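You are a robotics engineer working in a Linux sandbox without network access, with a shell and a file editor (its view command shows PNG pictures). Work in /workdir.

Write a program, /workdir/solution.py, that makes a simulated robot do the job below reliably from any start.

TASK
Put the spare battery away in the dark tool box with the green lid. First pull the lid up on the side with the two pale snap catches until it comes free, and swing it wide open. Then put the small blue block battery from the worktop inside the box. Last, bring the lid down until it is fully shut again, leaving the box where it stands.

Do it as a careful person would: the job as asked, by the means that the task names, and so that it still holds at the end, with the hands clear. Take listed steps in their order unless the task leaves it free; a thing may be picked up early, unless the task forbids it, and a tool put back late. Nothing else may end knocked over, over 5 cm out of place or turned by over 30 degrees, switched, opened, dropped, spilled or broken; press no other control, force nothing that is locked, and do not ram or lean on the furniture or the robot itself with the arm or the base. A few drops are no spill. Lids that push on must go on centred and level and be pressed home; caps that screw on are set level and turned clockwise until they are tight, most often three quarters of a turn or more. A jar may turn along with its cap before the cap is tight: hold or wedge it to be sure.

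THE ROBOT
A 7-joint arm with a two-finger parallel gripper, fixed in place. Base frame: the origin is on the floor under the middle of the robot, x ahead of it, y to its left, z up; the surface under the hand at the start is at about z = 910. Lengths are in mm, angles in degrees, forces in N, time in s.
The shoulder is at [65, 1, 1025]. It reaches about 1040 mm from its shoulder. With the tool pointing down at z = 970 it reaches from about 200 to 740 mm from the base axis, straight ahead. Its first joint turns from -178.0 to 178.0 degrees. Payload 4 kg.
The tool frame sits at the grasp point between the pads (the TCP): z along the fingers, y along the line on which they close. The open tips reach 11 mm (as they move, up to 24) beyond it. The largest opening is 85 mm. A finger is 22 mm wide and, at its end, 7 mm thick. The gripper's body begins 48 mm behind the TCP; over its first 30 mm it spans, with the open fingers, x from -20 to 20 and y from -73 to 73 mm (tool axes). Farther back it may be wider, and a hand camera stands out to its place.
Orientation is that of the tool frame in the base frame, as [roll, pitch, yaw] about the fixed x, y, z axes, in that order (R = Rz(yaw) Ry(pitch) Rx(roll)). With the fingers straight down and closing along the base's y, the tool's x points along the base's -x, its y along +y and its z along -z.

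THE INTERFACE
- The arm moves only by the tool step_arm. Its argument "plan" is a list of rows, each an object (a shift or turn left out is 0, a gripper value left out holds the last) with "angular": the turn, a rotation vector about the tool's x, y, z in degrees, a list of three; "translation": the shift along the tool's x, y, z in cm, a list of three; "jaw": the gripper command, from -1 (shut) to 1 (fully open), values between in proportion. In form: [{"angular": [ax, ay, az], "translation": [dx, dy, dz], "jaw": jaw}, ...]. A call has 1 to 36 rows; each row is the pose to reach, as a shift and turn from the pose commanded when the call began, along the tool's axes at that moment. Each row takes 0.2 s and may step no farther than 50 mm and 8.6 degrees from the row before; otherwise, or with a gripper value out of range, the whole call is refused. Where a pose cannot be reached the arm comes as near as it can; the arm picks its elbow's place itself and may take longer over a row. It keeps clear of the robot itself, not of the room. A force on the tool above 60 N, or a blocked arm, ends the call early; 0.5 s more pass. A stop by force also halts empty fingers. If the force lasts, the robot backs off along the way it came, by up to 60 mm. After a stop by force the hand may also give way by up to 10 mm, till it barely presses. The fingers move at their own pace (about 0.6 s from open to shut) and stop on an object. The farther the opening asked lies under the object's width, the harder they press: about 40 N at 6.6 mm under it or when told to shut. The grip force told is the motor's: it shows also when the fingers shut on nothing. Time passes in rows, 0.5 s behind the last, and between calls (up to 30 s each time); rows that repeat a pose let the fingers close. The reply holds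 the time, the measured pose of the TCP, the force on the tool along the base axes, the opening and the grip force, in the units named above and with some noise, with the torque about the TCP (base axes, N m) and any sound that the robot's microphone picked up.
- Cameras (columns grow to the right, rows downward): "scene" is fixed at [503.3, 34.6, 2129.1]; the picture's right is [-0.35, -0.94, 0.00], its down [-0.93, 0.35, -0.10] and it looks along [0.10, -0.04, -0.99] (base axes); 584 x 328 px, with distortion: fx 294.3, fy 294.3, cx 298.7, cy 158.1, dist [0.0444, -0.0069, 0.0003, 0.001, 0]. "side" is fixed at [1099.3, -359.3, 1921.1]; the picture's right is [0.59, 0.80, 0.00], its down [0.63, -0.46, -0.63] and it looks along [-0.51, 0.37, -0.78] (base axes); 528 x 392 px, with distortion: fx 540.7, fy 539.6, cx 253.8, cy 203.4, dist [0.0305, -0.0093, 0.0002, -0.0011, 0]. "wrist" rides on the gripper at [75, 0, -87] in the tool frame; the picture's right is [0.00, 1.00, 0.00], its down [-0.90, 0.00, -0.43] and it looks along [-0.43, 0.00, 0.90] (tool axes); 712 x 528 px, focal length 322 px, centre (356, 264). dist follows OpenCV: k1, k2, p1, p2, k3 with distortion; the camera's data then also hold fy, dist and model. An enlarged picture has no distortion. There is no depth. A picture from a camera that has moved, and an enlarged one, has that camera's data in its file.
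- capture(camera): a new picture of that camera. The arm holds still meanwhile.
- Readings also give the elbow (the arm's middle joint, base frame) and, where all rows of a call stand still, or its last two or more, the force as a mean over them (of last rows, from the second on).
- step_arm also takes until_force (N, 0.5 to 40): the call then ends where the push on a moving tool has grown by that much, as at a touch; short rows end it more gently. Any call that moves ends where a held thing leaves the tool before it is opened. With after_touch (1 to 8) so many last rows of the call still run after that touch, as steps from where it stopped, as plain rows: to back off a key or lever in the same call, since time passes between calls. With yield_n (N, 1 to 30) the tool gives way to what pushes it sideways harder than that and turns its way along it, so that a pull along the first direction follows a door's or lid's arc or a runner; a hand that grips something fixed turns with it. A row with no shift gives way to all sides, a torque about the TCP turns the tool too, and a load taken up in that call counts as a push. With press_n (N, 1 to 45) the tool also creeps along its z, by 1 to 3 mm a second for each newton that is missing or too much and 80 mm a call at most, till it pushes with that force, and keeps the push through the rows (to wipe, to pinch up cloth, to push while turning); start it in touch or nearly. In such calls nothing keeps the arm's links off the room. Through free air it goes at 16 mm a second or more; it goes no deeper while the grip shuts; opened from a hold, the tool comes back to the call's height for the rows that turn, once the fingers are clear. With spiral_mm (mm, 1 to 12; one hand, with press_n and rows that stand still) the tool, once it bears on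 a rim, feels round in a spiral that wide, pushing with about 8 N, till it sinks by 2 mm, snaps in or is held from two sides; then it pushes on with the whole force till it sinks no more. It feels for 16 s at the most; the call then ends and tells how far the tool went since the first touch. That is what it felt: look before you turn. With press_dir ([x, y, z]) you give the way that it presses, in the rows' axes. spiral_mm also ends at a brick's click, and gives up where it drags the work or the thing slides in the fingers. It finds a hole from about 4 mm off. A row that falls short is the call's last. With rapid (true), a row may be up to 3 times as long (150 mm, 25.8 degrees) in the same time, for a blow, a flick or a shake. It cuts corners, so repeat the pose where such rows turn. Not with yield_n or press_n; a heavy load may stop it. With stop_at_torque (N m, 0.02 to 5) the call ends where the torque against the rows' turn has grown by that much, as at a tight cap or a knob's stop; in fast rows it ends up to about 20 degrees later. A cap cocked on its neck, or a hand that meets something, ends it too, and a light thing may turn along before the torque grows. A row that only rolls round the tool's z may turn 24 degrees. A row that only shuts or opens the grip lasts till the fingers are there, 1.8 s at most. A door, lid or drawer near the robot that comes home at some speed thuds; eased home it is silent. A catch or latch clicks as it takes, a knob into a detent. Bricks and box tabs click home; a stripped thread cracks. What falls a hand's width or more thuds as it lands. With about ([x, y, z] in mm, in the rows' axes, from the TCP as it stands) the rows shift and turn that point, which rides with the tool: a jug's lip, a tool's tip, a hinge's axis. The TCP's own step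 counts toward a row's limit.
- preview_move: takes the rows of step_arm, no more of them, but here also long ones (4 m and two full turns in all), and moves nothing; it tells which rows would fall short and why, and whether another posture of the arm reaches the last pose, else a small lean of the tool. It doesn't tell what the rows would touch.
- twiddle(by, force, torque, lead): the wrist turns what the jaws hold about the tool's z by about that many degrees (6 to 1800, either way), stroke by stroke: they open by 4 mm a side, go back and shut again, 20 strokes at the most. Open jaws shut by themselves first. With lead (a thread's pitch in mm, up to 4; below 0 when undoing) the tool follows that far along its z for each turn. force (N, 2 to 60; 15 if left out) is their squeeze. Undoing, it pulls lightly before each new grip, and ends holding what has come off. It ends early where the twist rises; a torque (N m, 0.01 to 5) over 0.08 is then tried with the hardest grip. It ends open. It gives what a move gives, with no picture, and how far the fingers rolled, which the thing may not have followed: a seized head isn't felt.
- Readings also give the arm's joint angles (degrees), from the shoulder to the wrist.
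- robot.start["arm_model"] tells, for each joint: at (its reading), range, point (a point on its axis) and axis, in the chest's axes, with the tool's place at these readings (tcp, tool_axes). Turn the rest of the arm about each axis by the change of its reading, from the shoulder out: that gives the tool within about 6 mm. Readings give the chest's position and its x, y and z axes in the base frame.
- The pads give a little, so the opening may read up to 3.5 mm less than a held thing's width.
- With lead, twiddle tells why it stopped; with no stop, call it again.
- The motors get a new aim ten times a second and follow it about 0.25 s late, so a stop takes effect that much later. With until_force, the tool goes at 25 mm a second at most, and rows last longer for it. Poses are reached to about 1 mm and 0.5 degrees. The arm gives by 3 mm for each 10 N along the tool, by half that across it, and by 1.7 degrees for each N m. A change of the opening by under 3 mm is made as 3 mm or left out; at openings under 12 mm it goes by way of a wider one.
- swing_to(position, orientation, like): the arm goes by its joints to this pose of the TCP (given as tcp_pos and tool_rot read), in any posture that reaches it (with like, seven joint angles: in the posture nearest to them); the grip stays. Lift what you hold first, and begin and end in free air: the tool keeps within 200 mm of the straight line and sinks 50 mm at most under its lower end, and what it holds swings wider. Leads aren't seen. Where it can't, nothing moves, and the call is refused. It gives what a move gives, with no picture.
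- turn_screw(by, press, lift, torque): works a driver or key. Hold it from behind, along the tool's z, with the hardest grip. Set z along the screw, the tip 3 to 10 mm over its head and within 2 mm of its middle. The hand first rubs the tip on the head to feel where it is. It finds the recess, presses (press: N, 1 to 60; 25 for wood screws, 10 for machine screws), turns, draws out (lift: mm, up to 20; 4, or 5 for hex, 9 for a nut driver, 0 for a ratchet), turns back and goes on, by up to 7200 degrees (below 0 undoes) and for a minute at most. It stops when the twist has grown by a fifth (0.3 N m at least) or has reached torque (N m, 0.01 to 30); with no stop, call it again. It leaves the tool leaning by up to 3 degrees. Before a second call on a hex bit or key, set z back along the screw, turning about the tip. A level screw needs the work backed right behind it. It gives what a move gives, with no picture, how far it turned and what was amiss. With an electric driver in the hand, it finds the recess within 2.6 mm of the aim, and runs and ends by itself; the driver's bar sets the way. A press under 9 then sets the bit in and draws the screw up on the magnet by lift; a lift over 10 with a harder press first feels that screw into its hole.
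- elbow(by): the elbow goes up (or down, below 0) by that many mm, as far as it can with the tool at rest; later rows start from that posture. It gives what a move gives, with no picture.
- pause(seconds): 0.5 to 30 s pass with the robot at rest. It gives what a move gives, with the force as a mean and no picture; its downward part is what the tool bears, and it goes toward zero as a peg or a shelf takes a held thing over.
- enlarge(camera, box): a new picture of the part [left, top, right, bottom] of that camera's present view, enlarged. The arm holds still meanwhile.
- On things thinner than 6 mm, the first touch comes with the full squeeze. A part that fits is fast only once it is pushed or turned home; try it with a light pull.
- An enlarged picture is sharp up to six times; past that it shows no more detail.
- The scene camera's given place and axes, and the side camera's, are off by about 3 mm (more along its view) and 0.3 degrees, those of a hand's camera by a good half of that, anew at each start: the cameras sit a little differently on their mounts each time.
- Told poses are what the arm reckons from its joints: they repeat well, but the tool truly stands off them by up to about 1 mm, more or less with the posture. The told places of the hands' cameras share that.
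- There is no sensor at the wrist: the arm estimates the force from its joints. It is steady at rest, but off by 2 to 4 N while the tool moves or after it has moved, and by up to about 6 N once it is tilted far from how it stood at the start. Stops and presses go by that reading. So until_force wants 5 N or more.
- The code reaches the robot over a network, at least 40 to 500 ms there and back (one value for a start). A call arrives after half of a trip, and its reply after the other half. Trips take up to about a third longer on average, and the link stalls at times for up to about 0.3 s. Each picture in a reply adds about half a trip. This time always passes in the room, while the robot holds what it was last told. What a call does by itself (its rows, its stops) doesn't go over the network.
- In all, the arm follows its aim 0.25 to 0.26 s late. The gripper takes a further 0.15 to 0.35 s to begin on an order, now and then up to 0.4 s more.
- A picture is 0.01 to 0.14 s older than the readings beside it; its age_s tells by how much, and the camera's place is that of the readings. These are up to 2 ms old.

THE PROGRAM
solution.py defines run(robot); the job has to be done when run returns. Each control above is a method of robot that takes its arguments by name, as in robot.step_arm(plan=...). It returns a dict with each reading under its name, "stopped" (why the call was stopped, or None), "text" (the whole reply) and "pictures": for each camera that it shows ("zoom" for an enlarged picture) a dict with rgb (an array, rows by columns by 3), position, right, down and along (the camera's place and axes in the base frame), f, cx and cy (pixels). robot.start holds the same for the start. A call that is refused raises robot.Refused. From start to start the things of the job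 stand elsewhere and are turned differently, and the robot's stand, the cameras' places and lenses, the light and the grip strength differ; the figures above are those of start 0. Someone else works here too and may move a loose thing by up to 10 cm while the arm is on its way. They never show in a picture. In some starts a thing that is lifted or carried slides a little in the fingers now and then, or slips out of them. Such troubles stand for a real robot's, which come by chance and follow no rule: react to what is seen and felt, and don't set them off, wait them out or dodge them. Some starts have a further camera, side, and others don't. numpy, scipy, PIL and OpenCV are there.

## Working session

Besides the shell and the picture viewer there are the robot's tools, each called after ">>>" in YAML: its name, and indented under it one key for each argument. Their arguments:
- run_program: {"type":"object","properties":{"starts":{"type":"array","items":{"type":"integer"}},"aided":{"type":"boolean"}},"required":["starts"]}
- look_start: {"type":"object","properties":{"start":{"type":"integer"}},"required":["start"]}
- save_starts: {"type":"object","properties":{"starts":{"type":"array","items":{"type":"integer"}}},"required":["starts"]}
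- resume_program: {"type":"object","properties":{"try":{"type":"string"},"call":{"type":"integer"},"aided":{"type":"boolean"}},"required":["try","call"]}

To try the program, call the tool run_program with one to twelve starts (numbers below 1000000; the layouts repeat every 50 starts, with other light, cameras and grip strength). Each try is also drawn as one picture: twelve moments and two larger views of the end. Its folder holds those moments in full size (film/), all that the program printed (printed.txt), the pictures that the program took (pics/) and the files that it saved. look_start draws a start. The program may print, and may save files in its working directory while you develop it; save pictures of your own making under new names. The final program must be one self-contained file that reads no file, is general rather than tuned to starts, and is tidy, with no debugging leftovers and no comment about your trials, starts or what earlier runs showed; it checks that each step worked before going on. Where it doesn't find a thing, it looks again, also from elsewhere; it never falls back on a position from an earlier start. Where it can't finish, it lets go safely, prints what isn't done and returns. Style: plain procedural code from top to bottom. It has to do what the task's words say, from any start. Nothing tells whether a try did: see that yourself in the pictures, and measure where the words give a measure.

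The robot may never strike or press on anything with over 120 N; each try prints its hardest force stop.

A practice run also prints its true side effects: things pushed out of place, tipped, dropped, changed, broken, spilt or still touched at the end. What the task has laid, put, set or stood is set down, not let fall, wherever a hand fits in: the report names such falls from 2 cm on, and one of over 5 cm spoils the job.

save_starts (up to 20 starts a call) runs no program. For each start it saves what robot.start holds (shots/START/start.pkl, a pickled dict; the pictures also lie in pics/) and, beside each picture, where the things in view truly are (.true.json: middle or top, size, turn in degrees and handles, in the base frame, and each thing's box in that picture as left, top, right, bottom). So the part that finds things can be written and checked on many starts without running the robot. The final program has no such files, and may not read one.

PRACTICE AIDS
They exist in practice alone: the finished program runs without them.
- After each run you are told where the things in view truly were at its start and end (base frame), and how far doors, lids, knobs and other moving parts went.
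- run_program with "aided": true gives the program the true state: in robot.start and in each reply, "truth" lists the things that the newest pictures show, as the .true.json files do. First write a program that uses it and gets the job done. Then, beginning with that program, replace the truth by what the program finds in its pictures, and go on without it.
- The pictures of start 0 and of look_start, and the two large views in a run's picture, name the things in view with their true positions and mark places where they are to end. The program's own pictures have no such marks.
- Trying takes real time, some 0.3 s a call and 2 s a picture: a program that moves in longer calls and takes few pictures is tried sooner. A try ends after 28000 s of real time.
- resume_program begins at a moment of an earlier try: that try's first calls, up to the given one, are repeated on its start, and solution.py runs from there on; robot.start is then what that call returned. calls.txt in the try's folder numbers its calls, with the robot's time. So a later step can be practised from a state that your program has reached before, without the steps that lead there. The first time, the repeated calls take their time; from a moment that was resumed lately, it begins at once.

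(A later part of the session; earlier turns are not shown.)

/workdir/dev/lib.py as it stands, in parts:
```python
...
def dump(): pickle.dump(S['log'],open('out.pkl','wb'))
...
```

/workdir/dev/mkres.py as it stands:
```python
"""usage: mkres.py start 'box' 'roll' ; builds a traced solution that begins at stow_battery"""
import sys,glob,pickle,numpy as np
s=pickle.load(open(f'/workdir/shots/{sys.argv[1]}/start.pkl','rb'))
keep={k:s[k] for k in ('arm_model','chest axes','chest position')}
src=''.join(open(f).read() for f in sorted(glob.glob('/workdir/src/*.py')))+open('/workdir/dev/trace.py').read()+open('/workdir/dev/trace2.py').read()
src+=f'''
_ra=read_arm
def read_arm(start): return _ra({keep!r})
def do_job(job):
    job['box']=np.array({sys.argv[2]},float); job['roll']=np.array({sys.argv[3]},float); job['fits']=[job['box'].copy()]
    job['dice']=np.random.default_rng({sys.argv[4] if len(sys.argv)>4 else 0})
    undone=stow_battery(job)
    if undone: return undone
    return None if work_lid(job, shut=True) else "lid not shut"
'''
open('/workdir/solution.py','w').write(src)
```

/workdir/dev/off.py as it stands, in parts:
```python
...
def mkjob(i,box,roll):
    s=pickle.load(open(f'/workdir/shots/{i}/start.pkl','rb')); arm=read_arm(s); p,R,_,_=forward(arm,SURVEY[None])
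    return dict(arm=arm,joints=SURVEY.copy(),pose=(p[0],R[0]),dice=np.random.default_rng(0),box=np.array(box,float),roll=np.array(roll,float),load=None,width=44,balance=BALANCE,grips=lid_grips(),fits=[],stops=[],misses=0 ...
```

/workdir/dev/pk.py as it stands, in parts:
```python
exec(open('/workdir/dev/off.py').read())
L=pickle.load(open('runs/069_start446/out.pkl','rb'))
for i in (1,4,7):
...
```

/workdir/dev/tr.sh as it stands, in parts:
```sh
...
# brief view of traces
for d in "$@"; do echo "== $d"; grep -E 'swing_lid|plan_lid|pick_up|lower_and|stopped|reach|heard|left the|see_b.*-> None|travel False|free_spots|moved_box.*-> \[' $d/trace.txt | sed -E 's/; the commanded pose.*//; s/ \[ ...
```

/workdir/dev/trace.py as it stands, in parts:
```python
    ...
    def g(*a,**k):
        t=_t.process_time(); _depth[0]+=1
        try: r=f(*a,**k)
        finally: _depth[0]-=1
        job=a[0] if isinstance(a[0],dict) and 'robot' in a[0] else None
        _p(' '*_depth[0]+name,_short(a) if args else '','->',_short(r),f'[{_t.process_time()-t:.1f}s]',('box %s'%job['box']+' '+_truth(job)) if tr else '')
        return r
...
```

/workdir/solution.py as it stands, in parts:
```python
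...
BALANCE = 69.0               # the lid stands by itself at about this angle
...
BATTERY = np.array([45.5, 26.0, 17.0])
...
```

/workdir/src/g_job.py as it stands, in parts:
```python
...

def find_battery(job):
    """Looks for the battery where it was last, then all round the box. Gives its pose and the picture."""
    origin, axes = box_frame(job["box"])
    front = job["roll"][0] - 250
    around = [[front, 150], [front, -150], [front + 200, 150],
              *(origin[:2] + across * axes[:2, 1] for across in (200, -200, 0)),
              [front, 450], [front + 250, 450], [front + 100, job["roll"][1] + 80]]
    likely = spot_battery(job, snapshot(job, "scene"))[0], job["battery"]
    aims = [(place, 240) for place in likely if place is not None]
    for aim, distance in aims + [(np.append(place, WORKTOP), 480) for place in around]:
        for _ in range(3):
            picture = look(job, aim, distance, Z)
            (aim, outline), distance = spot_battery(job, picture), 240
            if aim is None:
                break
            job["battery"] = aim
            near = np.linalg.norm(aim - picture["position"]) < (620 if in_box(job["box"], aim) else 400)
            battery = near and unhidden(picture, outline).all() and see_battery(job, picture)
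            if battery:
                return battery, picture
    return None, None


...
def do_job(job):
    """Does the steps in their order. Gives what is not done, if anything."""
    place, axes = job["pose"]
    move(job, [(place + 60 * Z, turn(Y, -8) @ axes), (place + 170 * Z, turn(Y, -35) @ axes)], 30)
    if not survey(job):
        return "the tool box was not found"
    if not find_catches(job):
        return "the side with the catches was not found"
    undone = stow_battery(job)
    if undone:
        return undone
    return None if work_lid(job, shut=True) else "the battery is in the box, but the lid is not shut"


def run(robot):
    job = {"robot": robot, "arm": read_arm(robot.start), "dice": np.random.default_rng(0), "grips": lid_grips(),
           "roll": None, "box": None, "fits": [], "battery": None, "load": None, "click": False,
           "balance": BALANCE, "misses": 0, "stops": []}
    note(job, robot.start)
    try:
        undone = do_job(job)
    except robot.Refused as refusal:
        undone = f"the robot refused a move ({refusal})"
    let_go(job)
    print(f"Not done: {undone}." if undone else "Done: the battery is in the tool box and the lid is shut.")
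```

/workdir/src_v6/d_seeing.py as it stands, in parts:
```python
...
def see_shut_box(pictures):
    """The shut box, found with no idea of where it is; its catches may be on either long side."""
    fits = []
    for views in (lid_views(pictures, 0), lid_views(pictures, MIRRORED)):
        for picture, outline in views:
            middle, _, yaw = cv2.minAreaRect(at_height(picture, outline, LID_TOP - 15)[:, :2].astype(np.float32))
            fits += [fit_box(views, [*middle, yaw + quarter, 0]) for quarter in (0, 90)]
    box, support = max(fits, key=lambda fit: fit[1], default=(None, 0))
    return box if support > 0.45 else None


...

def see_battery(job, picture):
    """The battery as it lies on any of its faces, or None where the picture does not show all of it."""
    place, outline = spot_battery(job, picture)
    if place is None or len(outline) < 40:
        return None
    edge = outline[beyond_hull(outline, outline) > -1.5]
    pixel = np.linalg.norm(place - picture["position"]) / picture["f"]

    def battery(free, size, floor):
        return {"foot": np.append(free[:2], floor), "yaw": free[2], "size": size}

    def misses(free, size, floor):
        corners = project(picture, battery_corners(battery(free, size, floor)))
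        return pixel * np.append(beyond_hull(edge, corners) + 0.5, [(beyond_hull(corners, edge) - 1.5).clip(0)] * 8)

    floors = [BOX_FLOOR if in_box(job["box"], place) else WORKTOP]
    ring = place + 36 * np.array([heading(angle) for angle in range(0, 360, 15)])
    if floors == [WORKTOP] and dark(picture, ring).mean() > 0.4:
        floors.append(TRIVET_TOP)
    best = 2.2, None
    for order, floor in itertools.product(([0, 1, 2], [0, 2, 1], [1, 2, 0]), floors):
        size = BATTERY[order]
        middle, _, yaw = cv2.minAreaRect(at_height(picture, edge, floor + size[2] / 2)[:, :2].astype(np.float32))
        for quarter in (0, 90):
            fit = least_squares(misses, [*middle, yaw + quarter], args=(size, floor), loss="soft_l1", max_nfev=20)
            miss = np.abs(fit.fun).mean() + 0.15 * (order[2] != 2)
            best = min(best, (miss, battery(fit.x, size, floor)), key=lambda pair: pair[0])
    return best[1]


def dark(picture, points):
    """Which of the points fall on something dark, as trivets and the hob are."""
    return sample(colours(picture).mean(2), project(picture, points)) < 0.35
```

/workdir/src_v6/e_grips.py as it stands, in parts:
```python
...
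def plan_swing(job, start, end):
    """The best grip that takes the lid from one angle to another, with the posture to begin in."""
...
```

>>> resume_program:
  try: "runs/066_start446"
  call: 106
  aided: true

```text
start 446: the program ran to its end; ended at 494 s after 180 calls; force stops 0; side effects: none; picture: runs/071_start446/film.png
truly, at the start (base frame, mm): tool box lid middle [635.0, -102.0, 1077.0], turned to -0.0 degrees (shut 0.0, open 105.0); new battery middle [497.0, 292.0, 918.0], turned -64.0 degrees; tool box middle [635.0, -101.0, 971.0], turned -2.0 degrees
truly, at the end (base frame, mm): tool box lid middle [635.0, -101.0, 1077.0], turned to -0.0 degrees (shut 0.0, open 105.0); tool box middle [635.0, -100.0, 971.0], turned -2.0 degrees
truly, parts that move: tool box lid turns from 0 (shut) to 105 (open) degrees: -0 at the start, -0 to 105 on the way, -0 at the end; microwave door turns from 0 (shut) to 95 (open) degrees: 0 at the start, 0 to 0 on the way, 0 at the end
Done: the battery is in the tool box and the lid is shut.
```

```bash
cd /workdir && grep -E 'plan_picking|pick_up|stopped|lower_and|free_spots|swing_lid' runs/071_start446/trace.txt | sed -E 's/; the commanded pose.*//; s/box \[.* bat//; s/<pic> <arr>//' | cut -c1-220
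```

```text
plan_picking ( {foot=[603.2 323.5 910. ] yaw=146.7 size=[45.5 26.  17. ]} ) -> (57.9 {width=26.0 height=17.0 open=44.0 bearing=146.7 pitch=0 shift=[-0.  0.  0.] cost=9.9} [ 31.3  49.2   2.2  35.9  -1.7  94.9 116.7] (33.3
    . t 240.5 [602.1, 325.0, 948.2] w 44.5 F [-0.6, 1.1, 1.3] stopped in row 12: the force on the tool changed by as much as was asked
pick_up  -> False [0.1s]  [[602.0, 321.0, 918.0], -33.0, 0]
plan_picking ( {foot=[602.4 323.9 910. ] yaw=146.8 size=[45.5 26.  17. ]} ) -> (51.2 {width=45.5 height=17.0 open=63.5 bearing=236.8 pitch=0 shift=[-0. -0.  0.] cost=16.4} [  31.    49.1    0.7   36.5   -0.6   94.3 -153.
pick_up  -> False [0.2s]  [[602.0, 321.0, 918.0], -33.0, 0]
plan_picking ( {foot=[602.8 323.8 910. ] yaw=147.1 size=[45.5 26.  17. ]} ) -> (51.1 {width=45.5 height=17.0 open=63.5 bearing=237.1 pitch=0 shift=[-0. -0.  0.] cost=16.4} [  32.6   49.1    6.3   36.6   -4.8   94.5 -151.
pick_up  -> False [0.2s]  [[602.0, 321.0, 918.0], -33.0, 0]
plan_picking ( {foot=[601.9 321.2 910. ] yaw=-33.3 size=[45.5 26.  17. ]} ) -> (51.2 {width=45.5 height=17.0 open=63.5 bearing=56.7 pitch=0 shift=[0. 0. 0.] cost=16.4} [30.5 48.7 -0.  37.3  0.  93.9 26.1] (33.1 [574.4 -9
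pick_up  -> False [0.1s]  [[602.0, 321.0, 918.0], -33.0, 0]
plan_picking ( {foot=[603.4 322.8 910. ] yaw=146.9 size=[45.5 26.  17. ]} ) -> (51.2 {width=45.5 height=17.0 open=63.5 bearing=236.9 pitch=0 shift=[-0. -0.  0.] cost=16.4} [  31.8   49.1    4.    36.5   -3.    94.4 -152.
pick_up  -> True [0.2s]  [[600.0, 322.0, 962.0], -33.0, 0]
    . t 386.2 [574.6, -94.7, 941.3] w 48.8 F [-0.2, -0.1, 0.2] stopped in row 15: the force on the tool changed by as much as was asked
lower_and_release  -> True [0.0s]  [[571.0, -97.0, 922.0], -62.0, 0]
 swing_lid  -> True [2.8s]  [[572.0, -97.0, 922.0], -62.0, 0]
```

```bash
cd /workdir && grep -n -B7 'pick_up  -> False' runs/071_start446/trace.txt | grep -v swing | sed -E 's/; the commanded pose.*//; s/box \[.* bat//; s/<pic> <arr>//' | cut -c1-200
```

```text
9-plan_picking ( {foot=[603.2 323.5 910. ] yaw=146.7 size=[45.5 26.  17. ]} ) -> (57.9 {width=26.0 height=17.0 open=44.0 bearing=146.7 pitch=0 shift=[-0.  0.  0.] cost=9.9} [ 31.3  49.2   2.2  35.9  -
12- travel True 2 calls [ 603.2  323.5 1016.6] [ 31.  49.   2.  36.  -2.  95. 117.]
13- picture 2 wrist
14- see_battery ( <pic>) -> {foot=[601.4 324.2 910. ] yaw=146.8 size=[45.5 26.  17. ]} [0.1s] 
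15-    . t 240.5 [602.1, 325.0, 948.2] w 44.5 F [-0.6, 1.1, 1.3] stopped in row 12: the force on the tool changed by as much as was asked
16:pick_up  -> False [0.1s]  [[602.0, 321.0, 918.0], -33.0, 0]
--
23-box_spots () -> <arr> [0.7s] 
24-plan_picking ( {foot=[602.4 323.9 910. ] yaw=146.8 size=[45.5 26.  17. ]} ) -> (51.2 {width=45.5 height=17.0 open=63.5 bearing=236.8 pitch=0 shift=[-0. -0.  0.] cost=16.4} [  31.    49.1    0.7   3
27- travel True 2 calls [ 602.4  323.9 1014.5] [  31.   49.    1.   37.   -1.   94. -154.]
28- picture 5 wrist
29- see_battery ( <pic>) -> {foot=[599.1 321.5 910. ] yaw=147.1 size=[45.5 17.  26. ]} [0.1s] 
30:pick_up  -> False [0.2s]  [[602.0, 321.0, 918.0], -33.0, 0]
--
38-box_spots () -> <arr> [0.7s] 
39-plan_picking ( {foot=[602.8 323.8 910. ] yaw=147.1 size=[45.5 26.  17. ]} ) -> (51.1 {width=45.5 height=17.0 open=63.5 bearing=237.1 pitch=0 shift=[-0. -0.  0.] cost=16.4} [  32.6   49.1    6.3   3
42- travel True 2 calls [ 602.8  323.8 1014.5] [  33.   49.    6.   37.   -5.   94. -152.]
43- picture 8 wrist
44- see_battery ( <pic>) -> {foot=[598.9 321.3 910. ] yaw=147.0 size=[45.5 17.  26. ]} [0.1s] 
45:pick_up  -> False [0.2s]  [[602.0, 321.0, 918.0], -33.0, 0]
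--
53-box_spots () -> <arr> [0.7s] 
54-plan_picking ( {foot=[601.9 321.2 910. ] yaw=-33.3 size=[45.5 26.  17. ]} ) -> (51.2 {width=45.5 height=17.0 open=63.5 bearing=56.7 pitch=0 shift=[0. 0. 0.] cost=16.4} [30.5 48.7 -0.  37.3  0.  93.
57- travel True 2 calls [ 601.9  321.2 1014.5] [31. 49. -0. 37.  0. 94. 26.]
58- picture 11 wrist
59- see_battery ( <pic>) -> {foot=[604.  325.2 910. ] yaw=146.0 size=[45.5 17.  26. ]} [0.1s] 
60:pick_up  -> False [0.1s]  [[602.0, 321.0, 918.0], -33.0, 0]
```

```bash
cd /workdir && cat > dev/amb.py <<'E'
exec(open('/workdir/dev/off.py').read())
import inspect,re
src=open('src/d_seeing.py').read()
f=src[src.index('def see_battery'):src.index('def dark(')]
f=f.replace('def see_battery','def all_misses').replace('best = 2.2, None','best = 2.2, None; M={}').replace('            best = min(best,','            k=(order[2],floor); M[k]=min(M.get(k,9),np.abs(fit.fun).mean())\n            best = min(best,').replace('return best[1]','return M')
exec(f)
from multiprocessing import Pool
def one(d):
    out=[]
    try: L=pickle.load(open(d+'/out.pkl','rb')); T=open(d+'/trace.txt').read().split('\n')
    except Exception: return out
    pic=None
    for n,l in enumerate(T):
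        m=re.match(r'\s*picture (\d+) wrist',l)
        if m: pic=int(m[1])
        if 'see_battery' in l and 'foot' in l and pic is not None:
            e=L[pic]
            if 'roll' not in e or e['roll'] is None: continue
            tr=next((x for x in T[n:n+12] if ' bat [[' in x and ('find_battery' in x or 'pick_up  -> False' in x)),None) or next((x for x in T[n::-1] if ' bat [[' in x and 'find_battery' in x),None)
            t=re.search(r'bat \[\[[^,]*, [^,]*, ([^\]]*)\], [^,]*, ([^\]]*)\]',tr) if tr else None
            M=all_misses(dict(box=e['box'],roll=e['roll']),e['pic'])
            if M:
                fl=min(k[1] for k in M); out.append((d,pic,fl,[round(M[(o,fl)],2) for o in (2,1,0)],t and (float(t[1]),t[2])))
    return out
ds=sorted(d for d in glob.glob('runs/0[4-7]*') if os.path.exists(d+'/out.pkl'))
with Pool(8) as p: R=sum(p.map(one,ds),[])
pickle.dump(R,open('/tmp/amb.pkl','wb')); print(len(ds),len(R))
for r in R:
    if r[3][0]-min(r[3][1:])>0.05 or (r[4] and r[4][0]-r[2]>11): print(r)
E
timeout 560 python3 dev/amb.py | sed -E 's/np\.float(64|32)//g' | tail -70
```

```text
34 180
('runs/044_start95', 18, 910.0, [(1.24), (0.89), (3.51)], (918.0, '0'))
('runs/044_start95', 22, 910.0, [(1.18), (0.89), (3.45)], (918.0, '0'))
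('runs/044_start95', 26, 910.0, [(1.28), (0.59), (3.78)], (918.0, '0'))
('runs/057_start102', 11, 910.0, [(1.77), (1.33), (4.78)], None)
('runs/057_start141', 14, 910.0, [(1.15), (0.96), (2.83)], None)
('runs/060_start138', 14, 910.0, [(3.54), (0.36), (3.14)], None)
('runs/060_start138', 15, 910.0, [(3.4), (0.99), (1.54)], None)
('runs/060_start138', 17, 914.0, [(2.7), (0.64), (3.18)], None)
('runs/067_start446', 13, 910.0, [(1.41), (0.87), (5.28)], (918.0, '0'))
('runs/071_start446', 5, 910.0, [(1.18), (0.58), (4.17)], (918.0, '0'))
('runs/071_start446', 8, 910.0, [(1.22), (0.59), (4.15)], (918.0, '0'))
('runs/071_start446', 11, 910.0, [(1.0), (0.76), (3.93)], (918.0, '0'))
```

```bash
cd /workdir && python3 - <<'E'
p='src/d_seeing.py'; s=open(p).read()
s=s.replace('''    """The battery as it lies on any of its faces, or None where the picture does not show all of it."""
''','''    """The battery as it lies on any of its faces, or None where the picture does not show all of it.

    From some sides two ways of lying look alike; it is then taken to be as high as it was last seen.
    """
''')
s=s.replace('''    best = 2.2, None
    for order''','''    fits = []
    for order''')
s=s.replace('''            miss = np.abs(fit.fun).mean() + 0.15 * (order[2] != 2)
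            best = min(best, (miss, battery(fit.x, size, floor)), key=lambda pair: pair[0])
    return best[1]
''','''            miss = np.abs(fit.fun).mean()
            if miss < 2.2:
                fits.append((miss + 0.8 * (size[2] != job["battery height"]), battery(fit.x, size, floor)))
    if not fits:
        return None
    seen = min(fits, key=lambda fit: fit[0])[1]
    job["battery height"] = seen["size"][2]
    return seen
''')
open(p,'w').write(s)
p='src/g_job.py'; s=open(p).read()
s=s.replace('''"balance": BALANCE, "misses": 0, "stops": []}''','''"battery height": BATTERY[2], "balance": BALANCE, "misses": 0, "stops": []}''')
open(p,'w').write(s)
s=open('dev/off.py').read().replace("stops=[],misses=0)","stops=[],misses=0,**{'battery height':17.})"); open('dev/off.py','w').write(s)
E
python3 dev/mkres.py 446 '[634.4,-97.6,178.1,104.5]' '[776,-454]'; cat >> solution.py <<'E'
def crowding(*a): return 0.0
PITCHES=(0,)
E
python3 - <<'E'
import pickle,numpy as np
np.set_printoptions(precision=0,suppress=True)
L=pickle.load(open('/workdir/dev/lay50.pkl','rb'))
for k in (18,22,34,47): print(k,L[k])
E
```

```text
18 (array([ 824., -171., -168.,   -0.]), array([ 730., -460.]), array([605.,  12., 918.]), -95.0)
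22 (array([ 725., -208., -163.,   -0.]), array([ 730., -460.]), array([545.,  27., 918.]), -126.0)
34 (array([ 723., -121.,  -91.,   -0.]), array([ 780., -460.]), array([484.,  81., 918.]), -49.0)
47 (array([ 771., -137., -148.,   -0.]), array([ 784., -458.]), array([480., 248., 918.]), -127.0)
```

>>> resume_program:
  try: "runs/066_start446"
  call: 106
  aided: true

```text
start 446: the program ran to its end; ended at 384 s after 104 calls; force stops 0; side effects: none; picture: runs/072_start446/film.png
truly, at the start (base frame, mm): tool box lid middle [635.0, -102.0, 1077.0], turned to -0.0 degrees (shut 0.0, open 105.0); new battery middle [497.0, 292.0, 918.0], turned -64.0 degrees; tool box middle [635.0, -101.0, 971.0], turned -2.0 degrees
truly, at the end (base frame, mm): tool box lid middle [635.0, -101.0, 1077.0], turned to -0.0 degrees (shut 0.0, open 105.0); tool box middle [635.0, -100.0, 971.0], turned -2.0 degrees
truly, parts that move: tool box lid turns from 0 (shut) to 105 (open) degrees: -0 at the start, -0 to 105 on the way, -0 at the end; microwave door turns from 0 (shut) to 95 (open) degrees: 0 at the start, 0 to 0 on the way, 0 at the end
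Done: the battery is in the tool box and the lid is shut.
```

```bash
cd /workdir && grep -E 'plan_picking|pick_up|stopped|lower_and|free_spots|swing_lid' runs/072_start446/trace.txt | sed -E 's/; the commanded pose.*//; s/box \[.* bat//; s/<pic> <arr>//' | cut -c1-200; cat dev/why2.py | head -50; nproc
```

```text
plan_picking ( {foot=[603.3 323.5 910. ] yaw=146.9 size=[45.5 26.  17. ]} ) -> (57.9 {width=26.0 height=17.0 open=44.0 bearing=146.9 pitch=0 shift=[-0.  0.  0.] cost=9.9} [ 31.3  49.2   2.1  35.9  -1.
    . t 241.0 [602.0, 324.6, 948.2] w 44.5 F [-1.1, 1.3, 2.8] stopped in row 12: the force on the tool changed by as much as was asked
pick_up  -> False [0.2s]  [[602.0, 321.0, 918.0], -33.0, 0]
plan_picking ( {foot=[602.3 324.1 910. ] yaw=147.1 size=[45.5 26.  17. ]} ) -> (51.2 {width=45.5 height=17.0 open=63.5 bearing=237.1 pitch=0 shift=[-0. -0.  0.] cost=16.4} [  31.    49.1    0.7   36.5
pick_up  -> True [0.2s]  [[600.0, 322.0, 963.0], -33.0, 0]
    . t 303.0 [589.9, -95.6, 940.1] w 48.8 F [-1.0, 2.2, 0.8] stopped in row 15: the force on the tool changed by as much as was asked
lower_and_release  -> True [0.0s]  [[588.0, -97.0, 922.0], -62.0, 0]
 swing_lid  -> True [1.2s]  [[588.0, -97.0, 922.0], -62.0, 0]
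import sys
src=open('dev/why.py').read().split("i=int(sys.argv[1])")[0]
src=src.replace("angles = [start, start] + arc + [end, end]","angles=[start]+arc+[end]")
import re
a=src.index("    poses = (["); b=src.index("    shape =")
src=src[:a]+"    poses = [grip_pose(box, grip, angle, i in (0, len(angles) - 1)) for i, angle in enumerate(angles)]\n"+src[b:]
src=src.replace("if min(gaps)<-2: return None","if min(gaps)<-25: return None")
exec(src)
i=int(sys.argv[1]); a,b=map(float,sys.argv[2:4])
s=pickle.load(open(f'shots/{i}/start.pkl','rb'))
job=dict(arm=read_arm(s),joints=SURVEY,dice=np.random.default_rng(0),box=tbox(Ls[i]['th']),roll=np.array([680,-460])+Ls[i]['off'],clutter=938)
both=(1,-1)
if a==0: grips=[lip_grip(side, slant, dip, flip, -35) for side, slant, dip, flip in itertools.product((-1,), (72,76,80,84,88), (35,42, 50,56,62,68), both)]
else: grips=[edge_grip(side, slant, flip, 0) for side, slant, flip in itertools.product(both, (0, 25, 50, 70, 90, 110), both)]
for g in grips:
    r=why(job,g,a,b)
    if r: print(g['name'],r)
2
```

```bash
cd /workdir && python3 - <<'E'
import cv2,numpy as np,glob
ims=[]
for s in (418,422,434,447):
    d=glob.glob(f'runs/06*_start{s}')[0]; im=cv2.imread(d+'/film.png'); print(d,im.shape)
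    ims.append(im[:200,:1280])
cv2.imwrite('/tmp/h.png',np.vstack(ims))
E
```

```text
runs/063_start418 (1000, 1280, 3)
runs/063_start422 (1000, 1280, 3)
runs/064_start434 (1000, 1280, 3)
runs/066_start447 (1000, 1280, 3)
```

View /tmp/h.png

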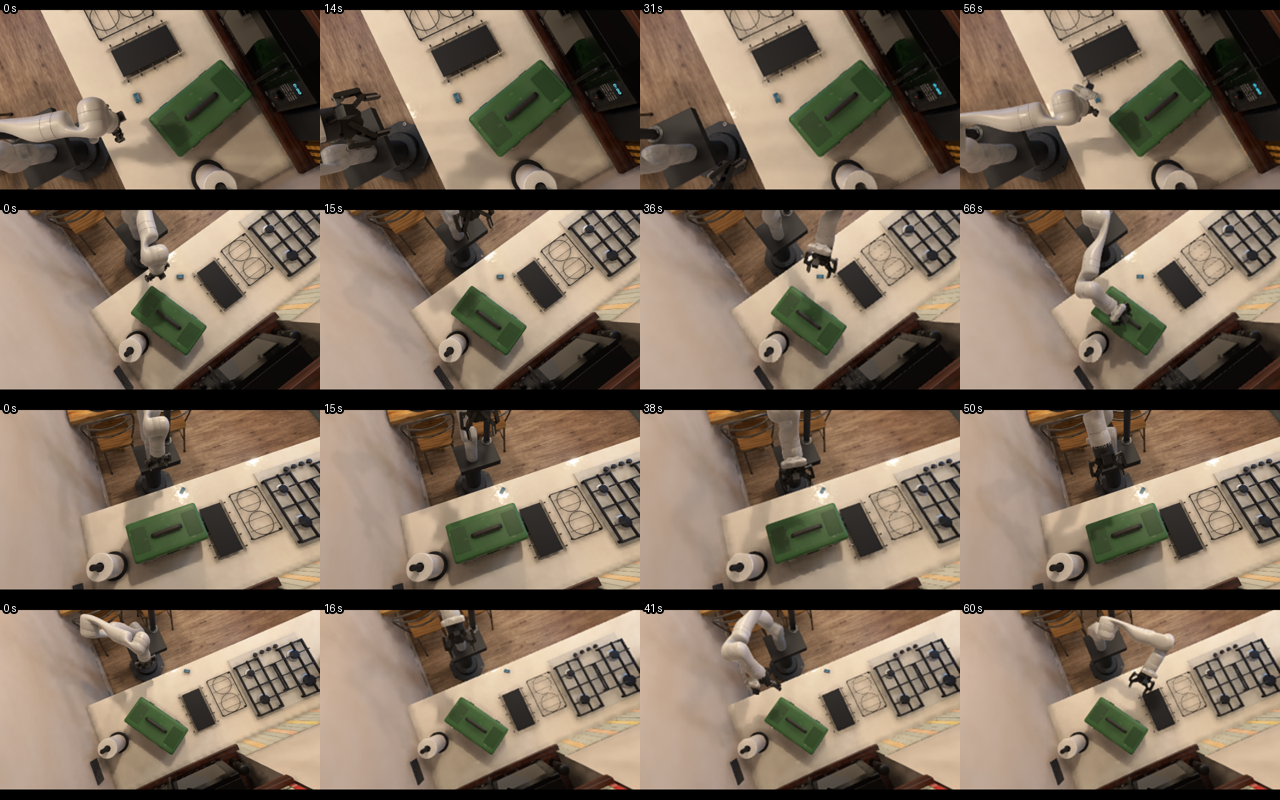

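```bash
cd /workdir && cat > dev/h4.py <<'E'
exec(open('/workdir/dev/off.py').read())
L=pickle.load(open('dev/lay50.pkl','rb'))
for k in (18,22,34,47):
    job=mkjob(k if os.path.exists(f'shots/{k}') else 0,L[k][0],L[k][1])
    job['grips']=[g for g in job['grips'] if g['on lip']]
    for end in (8,25,45,69):
        r=plan_swing(job,0,end); print(k,end,r and (round(r[0],1),r[1]['name']),flush=True)
E
timeout 550 python3 dev/h4.py; ls shots | tr '\n' ' '
```

```text
18 8 None
18 25 None
18 45 None
18 69 None
22 8 None
22 25 None
22 45 None
22 69 None
34 8 None
34 25 None
34 45 None
34 69 None
47 8 None
47 25 None
47 45 None
47 69 None
0 1 10 11 12 13 14 15 16 17 18 19 2 20 21 22 23 24 25 26 27 28 29 3 30 31 32 33 34 35 36 37 38 39 4 40 41 42 43 44 446 45 46 47 48 49 5 6 7 8 9 
```

```bash
cd /workdir && python3 - <<'E'
p='src/g_job.py'; s=open(p).read()
s=s.replace('''    if undone:
        return undone
    return None if work_lid''','''    if undone:
        return undone + (", and the lid is not shut" if job["box"][3] > 0 else "")
    return None if work_lid''')
open(p,'w').write(s)
E
bash dev/final.sh; rm -rf __pycache__; awk 'length>120' solution.py; python3 -m pyflakes solution.py 2>&1 | head; python3 -c "
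import ast;t=ast.parse(open('solution.py').read())
names={n.id for n in ast.walk(t) if isinstance(n,ast.Name) and isinstance(n.ctx,ast.Load)}
print([f.name for f in t.body if isinstance(f,ast.FunctionDef) and f.name not in names])"; cp solution.py solution_v7.py.bak; rm -rf src_v7; cp -r src src_v7; md5sum solution.py; diff solution_v6.py.bak solution.py | head -170
```

```text
python3.13: No module named pyflakes
['run']
9932e3f7495baac9dbd9db70a4257260  solution.py
752c752,755
<     """The battery as it lies on any of its faces, or None where the picture does not show all of it."""
---
>     """The battery as it lies on any of its faces, or None where the picture does not show all of it.
> 
>     From some sides two ways of lying look alike; it is then taken to be as high as it was last seen.
>     """
770c773
<     best = 2.2, None
---
>     fits = []
776,778c779,786
<             miss = np.abs(fit.fun).mean() + 0.15 * (order[2] != 2)
<             best = min(best, (miss, battery(fit.x, size, floor)), key=lambda pair: pair[0])
<     return best[1]
---
>             miss = np.abs(fit.fun).mean()
>             if miss < 2.2:
>                 fits.append((miss + 0.8 * (size[2] != job["battery height"]), battery(fit.x, size, floor)))
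>     if not fits:
>         return None
>     seen = min(fits, key=lambda fit: fit[0])[1]
>     job["battery height"] = seen["size"][2]
>     return seen
874,877c882,889
< def battery_grasp(section, bearing, pitch, skew=0):
<     """A pinch across a section of the battery of this width and height; a skewed one turns it square as it shuts."""
<     return {"width": section[0], "height": section[1], "open": section[0] + 18 + abs(skew) / 3,
<             "bearing": bearing + skew, "pitch": pitch}
---
> def battery_grasp(section, bearing, pitch, skew=0, play=18, slide=0):
>     """A pinch across a section of the battery of this width and height, slid so far along it from its middle.
> 
>     The open fingers have this much play; skewed ones turn the battery square as they shut.
>     """
>     return {"width": section[0], "height": section[1], "open": section[0] + play + abs(skew) / 3,
>             "bearing": bearing + skew, "pitch": pitch, "shift": slide * heading(bearing),
>             "cost": section[0] / 3 + abs(pitch - 10) / 8 + 3 * abs(skew) + (18 - play) / 2 + abs(slide) / 4}
943,944c955,957
<     """The share of the open fingers' footprint that falls on other things than the bare worktop."""
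<     fingers = pose[0] + finger_points(opening + 6) @ pose[1].T
---
>     """The share of the room that the open fingers need which falls on other things than the bare worktop."""
>     one = np.mgrid[-15:16:3, 0:18:2, -24:1:8].reshape(3, -1).T + (0, opening / 2, tip_reach(opening))
>     fingers = pose[0] + np.vstack([one, one * (1, -1, 1)]) @ pose[1].T
946,948c959,979
<     points = np.vstack([low, low * (1, 1, 0) + WORKTOP * Z])
<     apart = beyond_hull(project(picture, points), project(picture, battery_corners(battery))) > 6
<     return np.mean(dark(picture, points) & apart) if len(low) else 0.0
---
>     apart = beyond_hull(project(picture, low), project(picture, battery_corners(battery))) > 8
>     return np.mean(dark(picture, low) & apart) if len(low) else 0.0
> 
> 
> def blocking(job, pose, opening):
>     """How much of the places where the finger tips were stopped before lies in the way of the open fingers."""
>     places = [np.abs((tips - pose[0]) @ pose[1][:, :2]) for tips in job["stops"]]
>     return sum(np.mean(block_gap(tips, (0, opening / 2), (11, opening / 2 + 12)) < 1.5) for tips in places)
> 
> 
> def rate_grasps(job, battery, picture, grasps):
>     """Those of the grasps for which the hand has room, the best first, each with its score and its way in."""
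>     ways = []
>     for grasp in grasps:
>         gap, poses = plan_entry(job, battery["foot"] + grasp["shift"], grasp, grasp["bearing"], 80)
>         if gap > 4:
>             risk = (40 * np.sqrt(crowding(picture, battery, poses[-1], grasp["open"]))
>                     + 20 * blocking(job, poses[-1], grasp["open"]))
>             room = min(gap, 15) + min(worktop_margin(job, poses[0][0]), 30) / 4
>             ways.append((room - risk - grasp["cost"], grasp, poses))
>     return sorted(ways, key=lambda way: -way[0])
954,960c985,991
<     for quarter, pitch, skew in itertools.product(range(4), PITCHES, (0, 18, -18)):
<         grasp = battery_grasp(battery["size"][[1 - quarter % 2, 2]], battery["yaw"] + 90 * quarter, pitch, skew)
<         gap, poses = plan_entry(job, battery["foot"], grasp, grasp["bearing"], 80)
<         if gap > 4:
<             cost = grasp["width"] / 3 + abs(pitch - 10) / 8 + 3 * abs(skew)
<             cost += 60 * crowding(picture, battery, poses[-1], grasp["open"])
<             ways.append((min(gap, 15) + min(worktop_margin(job, poses[0][0]), 30) / 4 - cost, grasp, poses))
---
>     for quarter, pitch in itertools.product(range(4), PITCHES):
>         length, *section = battery["size"][[quarter % 2, 1 - quarter % 2, 2]]
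>         bearing = battery["yaw"] + 90 * quarter
>         square = [battery_grasp(section, bearing, pitch, 0, play, slide)
>                   for play, slide in itertools.product((18, 11), (0, length / 4, -length / 4))]
>         skewed = [battery_grasp(section, bearing, pitch, skew) for skew in (18, -18)]
>         ways += rate_grasps(job, battery, picture, square)[:1] + rate_grasps(job, battery, picture, skewed)
1200,1202c1231,1232
<     battery = seen
<     above, near, aim = (battery_pose(battery["foot"], grasp["height"], grasp["width"], grasp["bearing"],
<                                      grasp["pitch"], back) for back in (80, 35, 0))
---
>     above, near, aim = (battery_pose(seen["foot"] + grasp["shift"], grasp["height"], grasp["width"],
>                                      grasp["bearing"], grasp["pitch"], back) for back in (80, 35, 0))
1205,1206c1235,1239
<     if np.linalg.norm(job["pose"][0] - aim[0]) < 8 and -4.5 < set_opening(job, 0) - grasp["width"] < 5:
<         job["load"] = (battery_corners(battery) - aim[0]) @ aim[1]
---
>     if np.linalg.norm(job["pose"][0] - aim[0]) > 8:
>         fingers = finger_points(grasp["open"])
>         job["stops"].append(job["pose"][0] + fingers[fingers[:, 2] > fingers[:, 2].max() - 5] @ aim[1].T)
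>     elif -4.5 < set_opening(job, 0) - grasp["width"] < 5:
>         job["load"] = (battery_corners(seen) - aim[0]) @ aim[1]
1297c1330
<         return undone
---
>         return undone + (", and the lid is not shut" if job["box"][3] > 0 else "")
1304c1337
<            "balance": BALANCE, "misses": 0}
---
>            "battery height": BATTERY[2], "balance": BALANCE, "misses": 0, "stops": []}
```

>>> run_program:
  starts: [450,451,452,453,454,455,456,457,458,459]

```text
start 450: the program ran to its end; ended at 242 s after 130 calls; force stops 0; side effects: none; picture: runs/073_start450/film.png
truly, at the start (base frame, mm): tool box lid middle [784.0, -91.0, 1077.0], turned to -0.0 degrees (shut 0.0, open 105.0); new battery middle [487.0, 197.0, 918.0], turned 100.0 degrees; tool box middle [784.0, -90.0, 971.0], turned -13.0 degrees; roasting trivet middle [695.0, 200.0, 922.0], turned -90.0 degrees
truly, at the end (base frame, mm): tool box lid middle [779.0, -93.0, 1077.0], turned to -0.0 degrees (shut 0.0, open 105.0); new battery middle [705.0, -76.0, 922.0], turned 167.0 degrees; tool box middle [779.0, -92.0, 971.0], turned -12.0 degrees
truly, parts that move: tool box lid turns from 0 (shut) to 105 (open) degrees: -0 at the start, -0 to 105 on the way, -0 at the end; microwave door turns from 0 (shut) to 95 (open) degrees: 0 at the start, 0 to 0 on the way, 0 at the end; microwave time dial turns from 0 (shut) to 300 (open) degrees: 0 at the start, 0 to 0 on the way, 0 at the end; microwave stop button slides from 0 (shut) to 2 (open) mm: -0 at the start, -0 to -0 on the way, -0 at the end; pepper mill head turns from 0 (shut) to 360 (open) degrees: -0 at the start, -0 to -0 on the way, -0 at the end; microwave start button slides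 from 0 (shut) to 2 (open) mm: -0 at the start, -0 to -0 on the way, -0 at the end
Done: the battery is in the tool box and the lid is shut.

start 451: the program ran to its end; ended at 285 s after 158 calls; force stops 0; side effects: none; picture: runs/073_start451/film.png
truly, at the start (base frame, mm): tool box lid middle [780.0, -87.0, 1077.0], turned to -0.0 degrees (shut 0.0, open 105.0); new battery middle [477.0, 250.0, 918.0], turned -133.0 degrees; tool box middle [780.0, -86.0, 971.0], turned 16.0 degrees
truly, at the end (base frame, mm): tool box lid middle [779.0, -82.0, 1077.0], turned to -0.0 degrees (shut 0.0, open 105.0); new battery middle [706.0, -103.0, 922.0], turned -164.0 degrees; tool box middle [779.0, -81.0, 971.0], turned 16.0 degrees
truly, parts that move: tool box lid turns from 0 (shut) to 105 (open) degrees: -0 at the start, -0 to 105 on the way, -0 at the end; cutlery drawer slides from 0 (shut) to 430 (open) mm: 0 at the start, 0 to 0 on the way, 0 at the end; microwave door turns from 0 (shut) to 95 (open) degrees: 0 at the start, 0 to 0 on the way, 0 at the end; microwave time dial turns from 0 (shut) to 300 (open) degrees: 0 at the start, 0 to 0 on the way, 0 at the end; microwave stop button slides from 0 (shut) to 2 (open) mm: -0 at the start, -0 to -0 on the way, -0 at the end; microwave start button slides from 0 (shut) to 2 (open) mm: -0 at the start, -0 to -0 on the way, -0 at the end; utensil drawer slides from 0 (shut) to 430 (open) mm: 0 at the start, 0 to 0 on the way, 0 at the end; pepper mill head turns from 0 (shut) to 360 (open) degrees: -0 at the start, -0 to -0 on the way, -0 at the end
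The battery slipped out of the fingers.
Done: the battery is in the tool box and the lid is shut.

start 452: the program ran to its end; ended at 298 s after 130 calls; force stops 0; side effects: tool box was pushed out of place; picture: runs/073_start452/film.png
truly, at the start (base frame, mm): tool box lid middle [680.0, -107.0, 1077.0], turned to -0.0 degrees (shut 0.0, open 105.0); new battery middle [571.0, 108.0, 918.0], turned 63.0 degrees; tool box middle [680.0, -106.0, 971.0], turned 5.0 degrees; utensil drawer middle [565.0, -246.0, 800.0], slid to 0.0 (shut 0.0, open 430.0)
truly, at the end (base frame, mm): tool box lid middle [740.0, -87.0, 1077.0], turned to -0.0 degrees (shut 0.0, open 105.0); new battery middle [704.0, -106.0, 922.0], turned 163.0 degrees; tool box middle [740.0, -86.0, 971.0], turned 13.0 degrees
truly, parts that move: tool box lid turns from 0 (shut) to 105 (open) degrees: -0 at the start, -0 to 105 on the way, -0 at the end; utensil drawer slides from 0 (shut) to 430 (open) mm: 0 at the start, 0 to 0 on the way, 0 at the end; microwave time dial turns from 0 (shut) to 300 (open) degrees: 0 at the start, 0 to 0 on the way, 0 at the end; microwave door turns from 0 (shut) to 95 (open) degrees: 0 at the start, 0 to 0 on the way, 0 at the end; front side wall socket switch turns from 0 (shut) to 16 (open) degrees: 16 at the start, 16 to 16 on the way, 16 at the end; back side wall socket switch turns from 0 (shut) to 16 (open) degrees: 16 at the start, 16 to 16 on the way, 16 at the end; microwave stop button slides from 0 (shut) to 2 (open) mm: -0 at the start, -0 to -0 on the way, -0 at the end
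Done: the battery is in the tool box and the lid is shut.

start 453: the program ran to its end; ended at 290 s after 156 calls; force stops 0; side effects: none; picture: runs/073_start453/film.png
truly, at the start (base frame, mm): tool box lid middle [586.0, -69.0, 1077.0], turned to -0.0 degrees (shut 0.0, open 105.0); new battery middle [547.0, 258.0, 918.0], turned 148.0 degrees; tool box middle [585.0, -70.0, 971.0], turned 135.0 degrees
truly, at the end (base frame, mm): tool box lid middle [588.0, -67.0, 1077.0], turned to -0.0 degrees (shut 0.0, open 105.0); new battery middle [525.0, 0.0, 922.0], turned 135.0 degrees; tool box middle [587.0, -67.0, 971.0], turned 135.0 degrees
truly, parts that move: tool box lid turns from 0 (shut) to 105 (open) degrees: -0 at the start, -0 to 105 on the way, -0 at the end; cutlery drawer slides from 0 (shut) to 430 (open) mm: 0 at the start, 0 to 0 on the way, 0 at the end
The battery slipped out of the fingers.
Done: the battery is in the tool box and the lid is shut.

start 454: the program ran to its end; ended at 361 s after 181 calls; force stops 0; side effects: none; picture: runs/073_start454/film.png
truly, at the start (base frame, mm): tool box lid middle [499.0, -240.0, 1077.0], turned to -0.0 degrees (shut 0.0, open 105.0); new battery middle [431.0, 21.0, 918.0], turned 143.0 degrees; tool box middle [500.0, -240.0, 971.0], turned -100.0 degrees
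truly, at the end (base frame, mm): tool box lid middle [501.0, -240.0, 1077.0], turned to -0.0 degrees (shut 0.0, open 105.0); new battery middle [519.0, -244.0, 922.0], turned 50.0 degrees; tool box middle [502.0, -240.0, 971.0], turned -100.0 degrees
truly, parts that move: tool box lid turns from 0 (shut) to 105 (open) degrees: -0 at the start, -0 to 105 on the way, -0 at the end; microwave time dial turns from 0 (shut) to 300 (open) degrees: 0 at the start, 0 to 0 on the way, 0 at the end; microwave stop button slides from 0 (shut) to 2 (open) mm: -0 at the start, -0 to -0 on the way, -0 at the end; microwave start button slides from 0 (shut) to 2 (open) mm: -0 at the start, -0 to -0 on the way, -0 at the end; cutlery drawer slides from 0 (shut) to 430 (open) mm: 0 at the start, 0 to 0 on the way, 0 at the end; utensil drawer slides from 0 (shut) to 430 (open) mm: 0 at the start, 0 to 0 on the way, 0 at the end
Done: the battery is in the tool box and the lid is shut.

start 455: the program ran to its end; ended at 254 s after 115 calls; force stops 0; side effects: none; picture: runs/073_start455/film.png
truly, at the start (base frame, mm): tool box lid middle [751.0, -144.0, 1077.0], turned to -0.0 degrees (shut 0.0, open 105.0); new battery middle [456.0, 178.0, 918.0], turned 175.0 degrees; tool box middle [751.0, -143.0, 971.0], turned -27.0 degrees
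truly, at the end (base frame, mm): tool box lid middle [751.0, -144.0, 1077.0], turned to -0.0 degrees (shut 0.0, open 105.0); new battery middle [683.0, -110.0, 922.0], turned 153.0 degrees; tool box middle [751.0, -143.0, 971.0], turned -27.0 degrees
truly, parts that move: tool box lid turns from 0 (shut) to 105 (open) degrees: -0 at the start, -0 to 105 on the way, -0 at the end; microwave stop button slides from 0 (shut) to 2 (open) mm: -0 at the start, -0 to -0 on the way, -0 at the end; microwave start button slides from 0 (shut) to 2 (open) mm: -0 at the start, -0 to -0 on the way, -0 at the end; microwave time dial turns from 0 (shut) to 300 (open) degrees: 0 at the start, 0 to 0 on the way, 0 at the end; microwave door turns from 0 (shut) to 95 (open) degrees: 0 at the start, 0 to 0 on the way, 0 at the end; pepper mill head turns from 0 (shut) to 360 (open) degrees: -0 at the start, -0 to -0 on the way, -0 at the end
Done: the battery is in the tool box and the lid is shut.

start 456: the program ran to its end; ended at 202 s after 105 calls; force stops 0; side effects: none; picture: runs/073_start456/film.png
truly, at the start (base frame, mm): tool box lid middle [796.0, -157.0, 1077.0], turned to -0.0 degrees (shut 0.0, open 105.0); new battery middle [528.0, -120.0, 918.0], turned 27.0 degrees; tool box middle [796.0, -158.0, 971.0], turned 152.0 degrees; roasting trivet middle [745.0, 150.0, 922.0], turned -90.0 degrees; utensil drawer middle [615.0, -346.0, 800.0], slid to 0.0 (shut 0.0, open 430.0)
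truly, at the end (base frame, mm): tool box lid middle [797.0, -154.0, 1077.0], turned to -0.0 degrees (shut 0.0, open 105.0); new battery middle [787.0, -147.0, 922.0], turned -27.0 degrees; tool box middle [796.0, -155.0, 971.0], turned 152.0 degrees
truly, parts that move: tool box lid turns from 0 (shut) to 105 (open) degrees: -0 at the start, -0 to 105 on the way, -0 at the end; utensil drawer slides from 0 (shut) to 430 (open) mm: 0 at the start, 0 to 0 on the way, 0 at the end; cutlery drawer slides from 0 (shut) to 430 (open) mm: 0 at the start, 0 to 0 on the way, 0 at the end; microwave time dial turns from 0 (shut) to 300 (open) degrees: 0 at the start, 0 to 0 on the way, 0 at the end; microwave door turns from 0 (shut) to 95 (open) degrees: 0 at the start, 0 to 0 on the way, 0 at the end; microwave stop button slides from 0 (shut) to 2 (open) mm: -0 at the start, -0 to -0 on the way, -0 at the end; microwave start button slides from 0 (shut) to 2 (open) mm: -0 at the start, -0 to -0 on the way, -0 at the end; pepper mill head turns from 0 (shut) to 360 (open) degrees: -0 at the start, -0 to -0 on the way, -0 at the end
Done: the battery is in the tool box and the lid is shut.

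start 457: the program ran to its end; ended at 354 s after 152 calls; force stops 0; side effects: none; picture: runs/073_start457/film.png
truly, at the start (base frame, mm): tool box lid middle [824.0, -145.0, 1077.0], turned to -0.0 degrees (shut 0.0, open 105.0); new battery middle [450.0, -15.0, 918.0], turned -69.0 degrees; tool box middle [824.0, -146.0, 971.0], turned -167.0 degrees
truly, at the end (base frame, mm): tool box lid middle [824.0, -146.0, 1077.0], turned to -0.0 degrees (shut 0.0, open 105.0); new battery middle [785.0, -158.0, 922.0], turned -167.0 degrees; tool box middle [825.0, -147.0, 971.0], turned -167.0 degrees
truly, parts that move: tool box lid turns from 0 (shut) to 105 (open) degrees: -0 at the start, -0 to 105 on the way, -0 at the end; front side wall socket switch turns from 0 (shut) to 16 (open) degrees: 16 at the start, 16 to 16 on the way, 16 at the end; back side wall socket switch turns from 0 (shut) to 16 (open) degrees: 16 at the start, 16 to 16 on the way, 16 at the end; microwave door turns from 0 (shut) to 95 (open) degrees: 0 at the start, 0 to 0 on the way, 0 at the end; microwave time dial turns from 0 (shut) to 300 (open) degrees: 0 at the start, 0 to 0 on the way, 0 at the end; microwave stop button slides from 0 (shut) to 2 (open) mm: -0 at the start, -0 to -0 on the way, -0 at the end; microwave start button slides from 0 (shut) to 2 (open) mm: -0 at the start, -0 to -0 on the way, -0 at the end; pepper mill head turns from 0 (shut) to 360 (open) degrees: -0 at the start, -0 to -0 on the way, -0 at the end
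Done: the battery is in the tool box and the lid is shut.

start 458: the program ran to its end; ended at 293 s after 154 calls; force stops 0; side effects: none; picture: runs/073_start458/film.png
truly, at the start (base frame, mm): tool box lid middle [659.0, -226.0, 1077.0], turned to -0.0 degrees (shut 0.0, open 105.0); new battery middle [631.0, 35.0, 918.0], turned -57.0 degrees; tool box middle [659.0, -225.0, 971.0], turned -12.0 degrees; roasting trivet middle [795.0, 200.0, 922.0], turned -90.0 degrees; cutlery drawer middle [665.0, 279.0, 800.0], slid to 0.0 (shut 0.0, open 430.0)
truly, at the end (base frame, mm): tool box lid middle [659.0, -224.0, 1077.0], turned to -0.0 degrees (shut 0.0, open 105.0); new battery middle [646.0, -218.0, 922.0], turned -12.0 degrees; tool box middle [659.0, -223.0, 971.0], turned -12.0 degrees
truly, parts that move: tool box lid turns from 0 (shut) to 105 (open) degrees: -0 at the start, -0 to 105 on the way, -0 at the end; cutlery drawer slides from 0 (shut) to 430 (open) mm: 0 at the start, 0 to 0 on the way, 0 at the end; utensil drawer slides from 0 (shut) to 430 (open) mm: 0 at the start, 0 to 0 on the way, 0 at the end; front side wall socket switch turns from 0 (shut) to 16 (open) degrees: 16 at the start, 16 to 16 on the way, 16 at the end; back side wall socket switch turns from 0 (shut) to 16 (open) degrees: 16 at the start, 16 to 16 on the way, 16 at the end; plate drawer slides from 0 (shut) to 430 (open) mm: 0 at the start, 0 to 0 on the way, 0 at the end; tea towel drawer slides from 0 (shut) to 430 (open) mm: 0 at the start, 0 to 0 on the way, 0 at the end
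The battery slipped out of the fingers.
The battery slipped out of the fingers.
Done: the battery is in the tool box and the lid is shut.

start 459: the program ran to its end; ended at 324 s after 167 calls; force stops 0; side effects: none; picture: runs/073_start459/film.png
truly, at the start (base frame, mm): tool box lid middle [668.0, -154.0, 1077.0], turned to -0.0 degrees (shut 0.0, open 105.0); new battery middle [443.0, 176.0, 918.0], turned -54.0 degrees; tool box middle [668.0, -155.0, 971.0], turned -154.0 degrees
truly, at the end (base frame, mm): tool box lid middle [668.0, -155.0, 1077.0], turned to -0.0 degrees (shut 0.0, open 105.0); new battery middle [636.0, -171.0, 922.0], turned -154.0 degrees; tool box middle [668.0, -155.0, 971.0], turned -154.0 degrees
truly, parts that move: tool box lid turns from 0 (shut) to 105 (open) degrees: -0 at the start, -0 to 105 on the way, -0 at the end; microwave door turns from 0 (shut) to 95 (open) degrees: 0 at the start, 0 to 0 on the way, 0 at the end; microwave time dial turns from 0 (shut) to 300 (open) degrees: 0 at the start, 0 to 0 on the way, 0 at the end; microwave stop button slides from 0 (shut) to 2 (open) mm: -0 at the start, -0 to -0 on the way, -0 at the end; microwave start button slides from 0 (shut) to 2 (open) mm: -0 at the start, -0 to -0 on the way, -0 at the end; front side wall socket switch turns from 0 (shut) to 16 (open) degrees: 16 at the start, 16 to 16 on the way, 16 at the end; back side wall socket switch turns from 0 (shut) to 16 (open) degrees: 16 at the start, 16 to 16 on the way, 16 at the end
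The battery slipped out of the fingers.
Done: the battery is in the tool box and the lid is shut.
```

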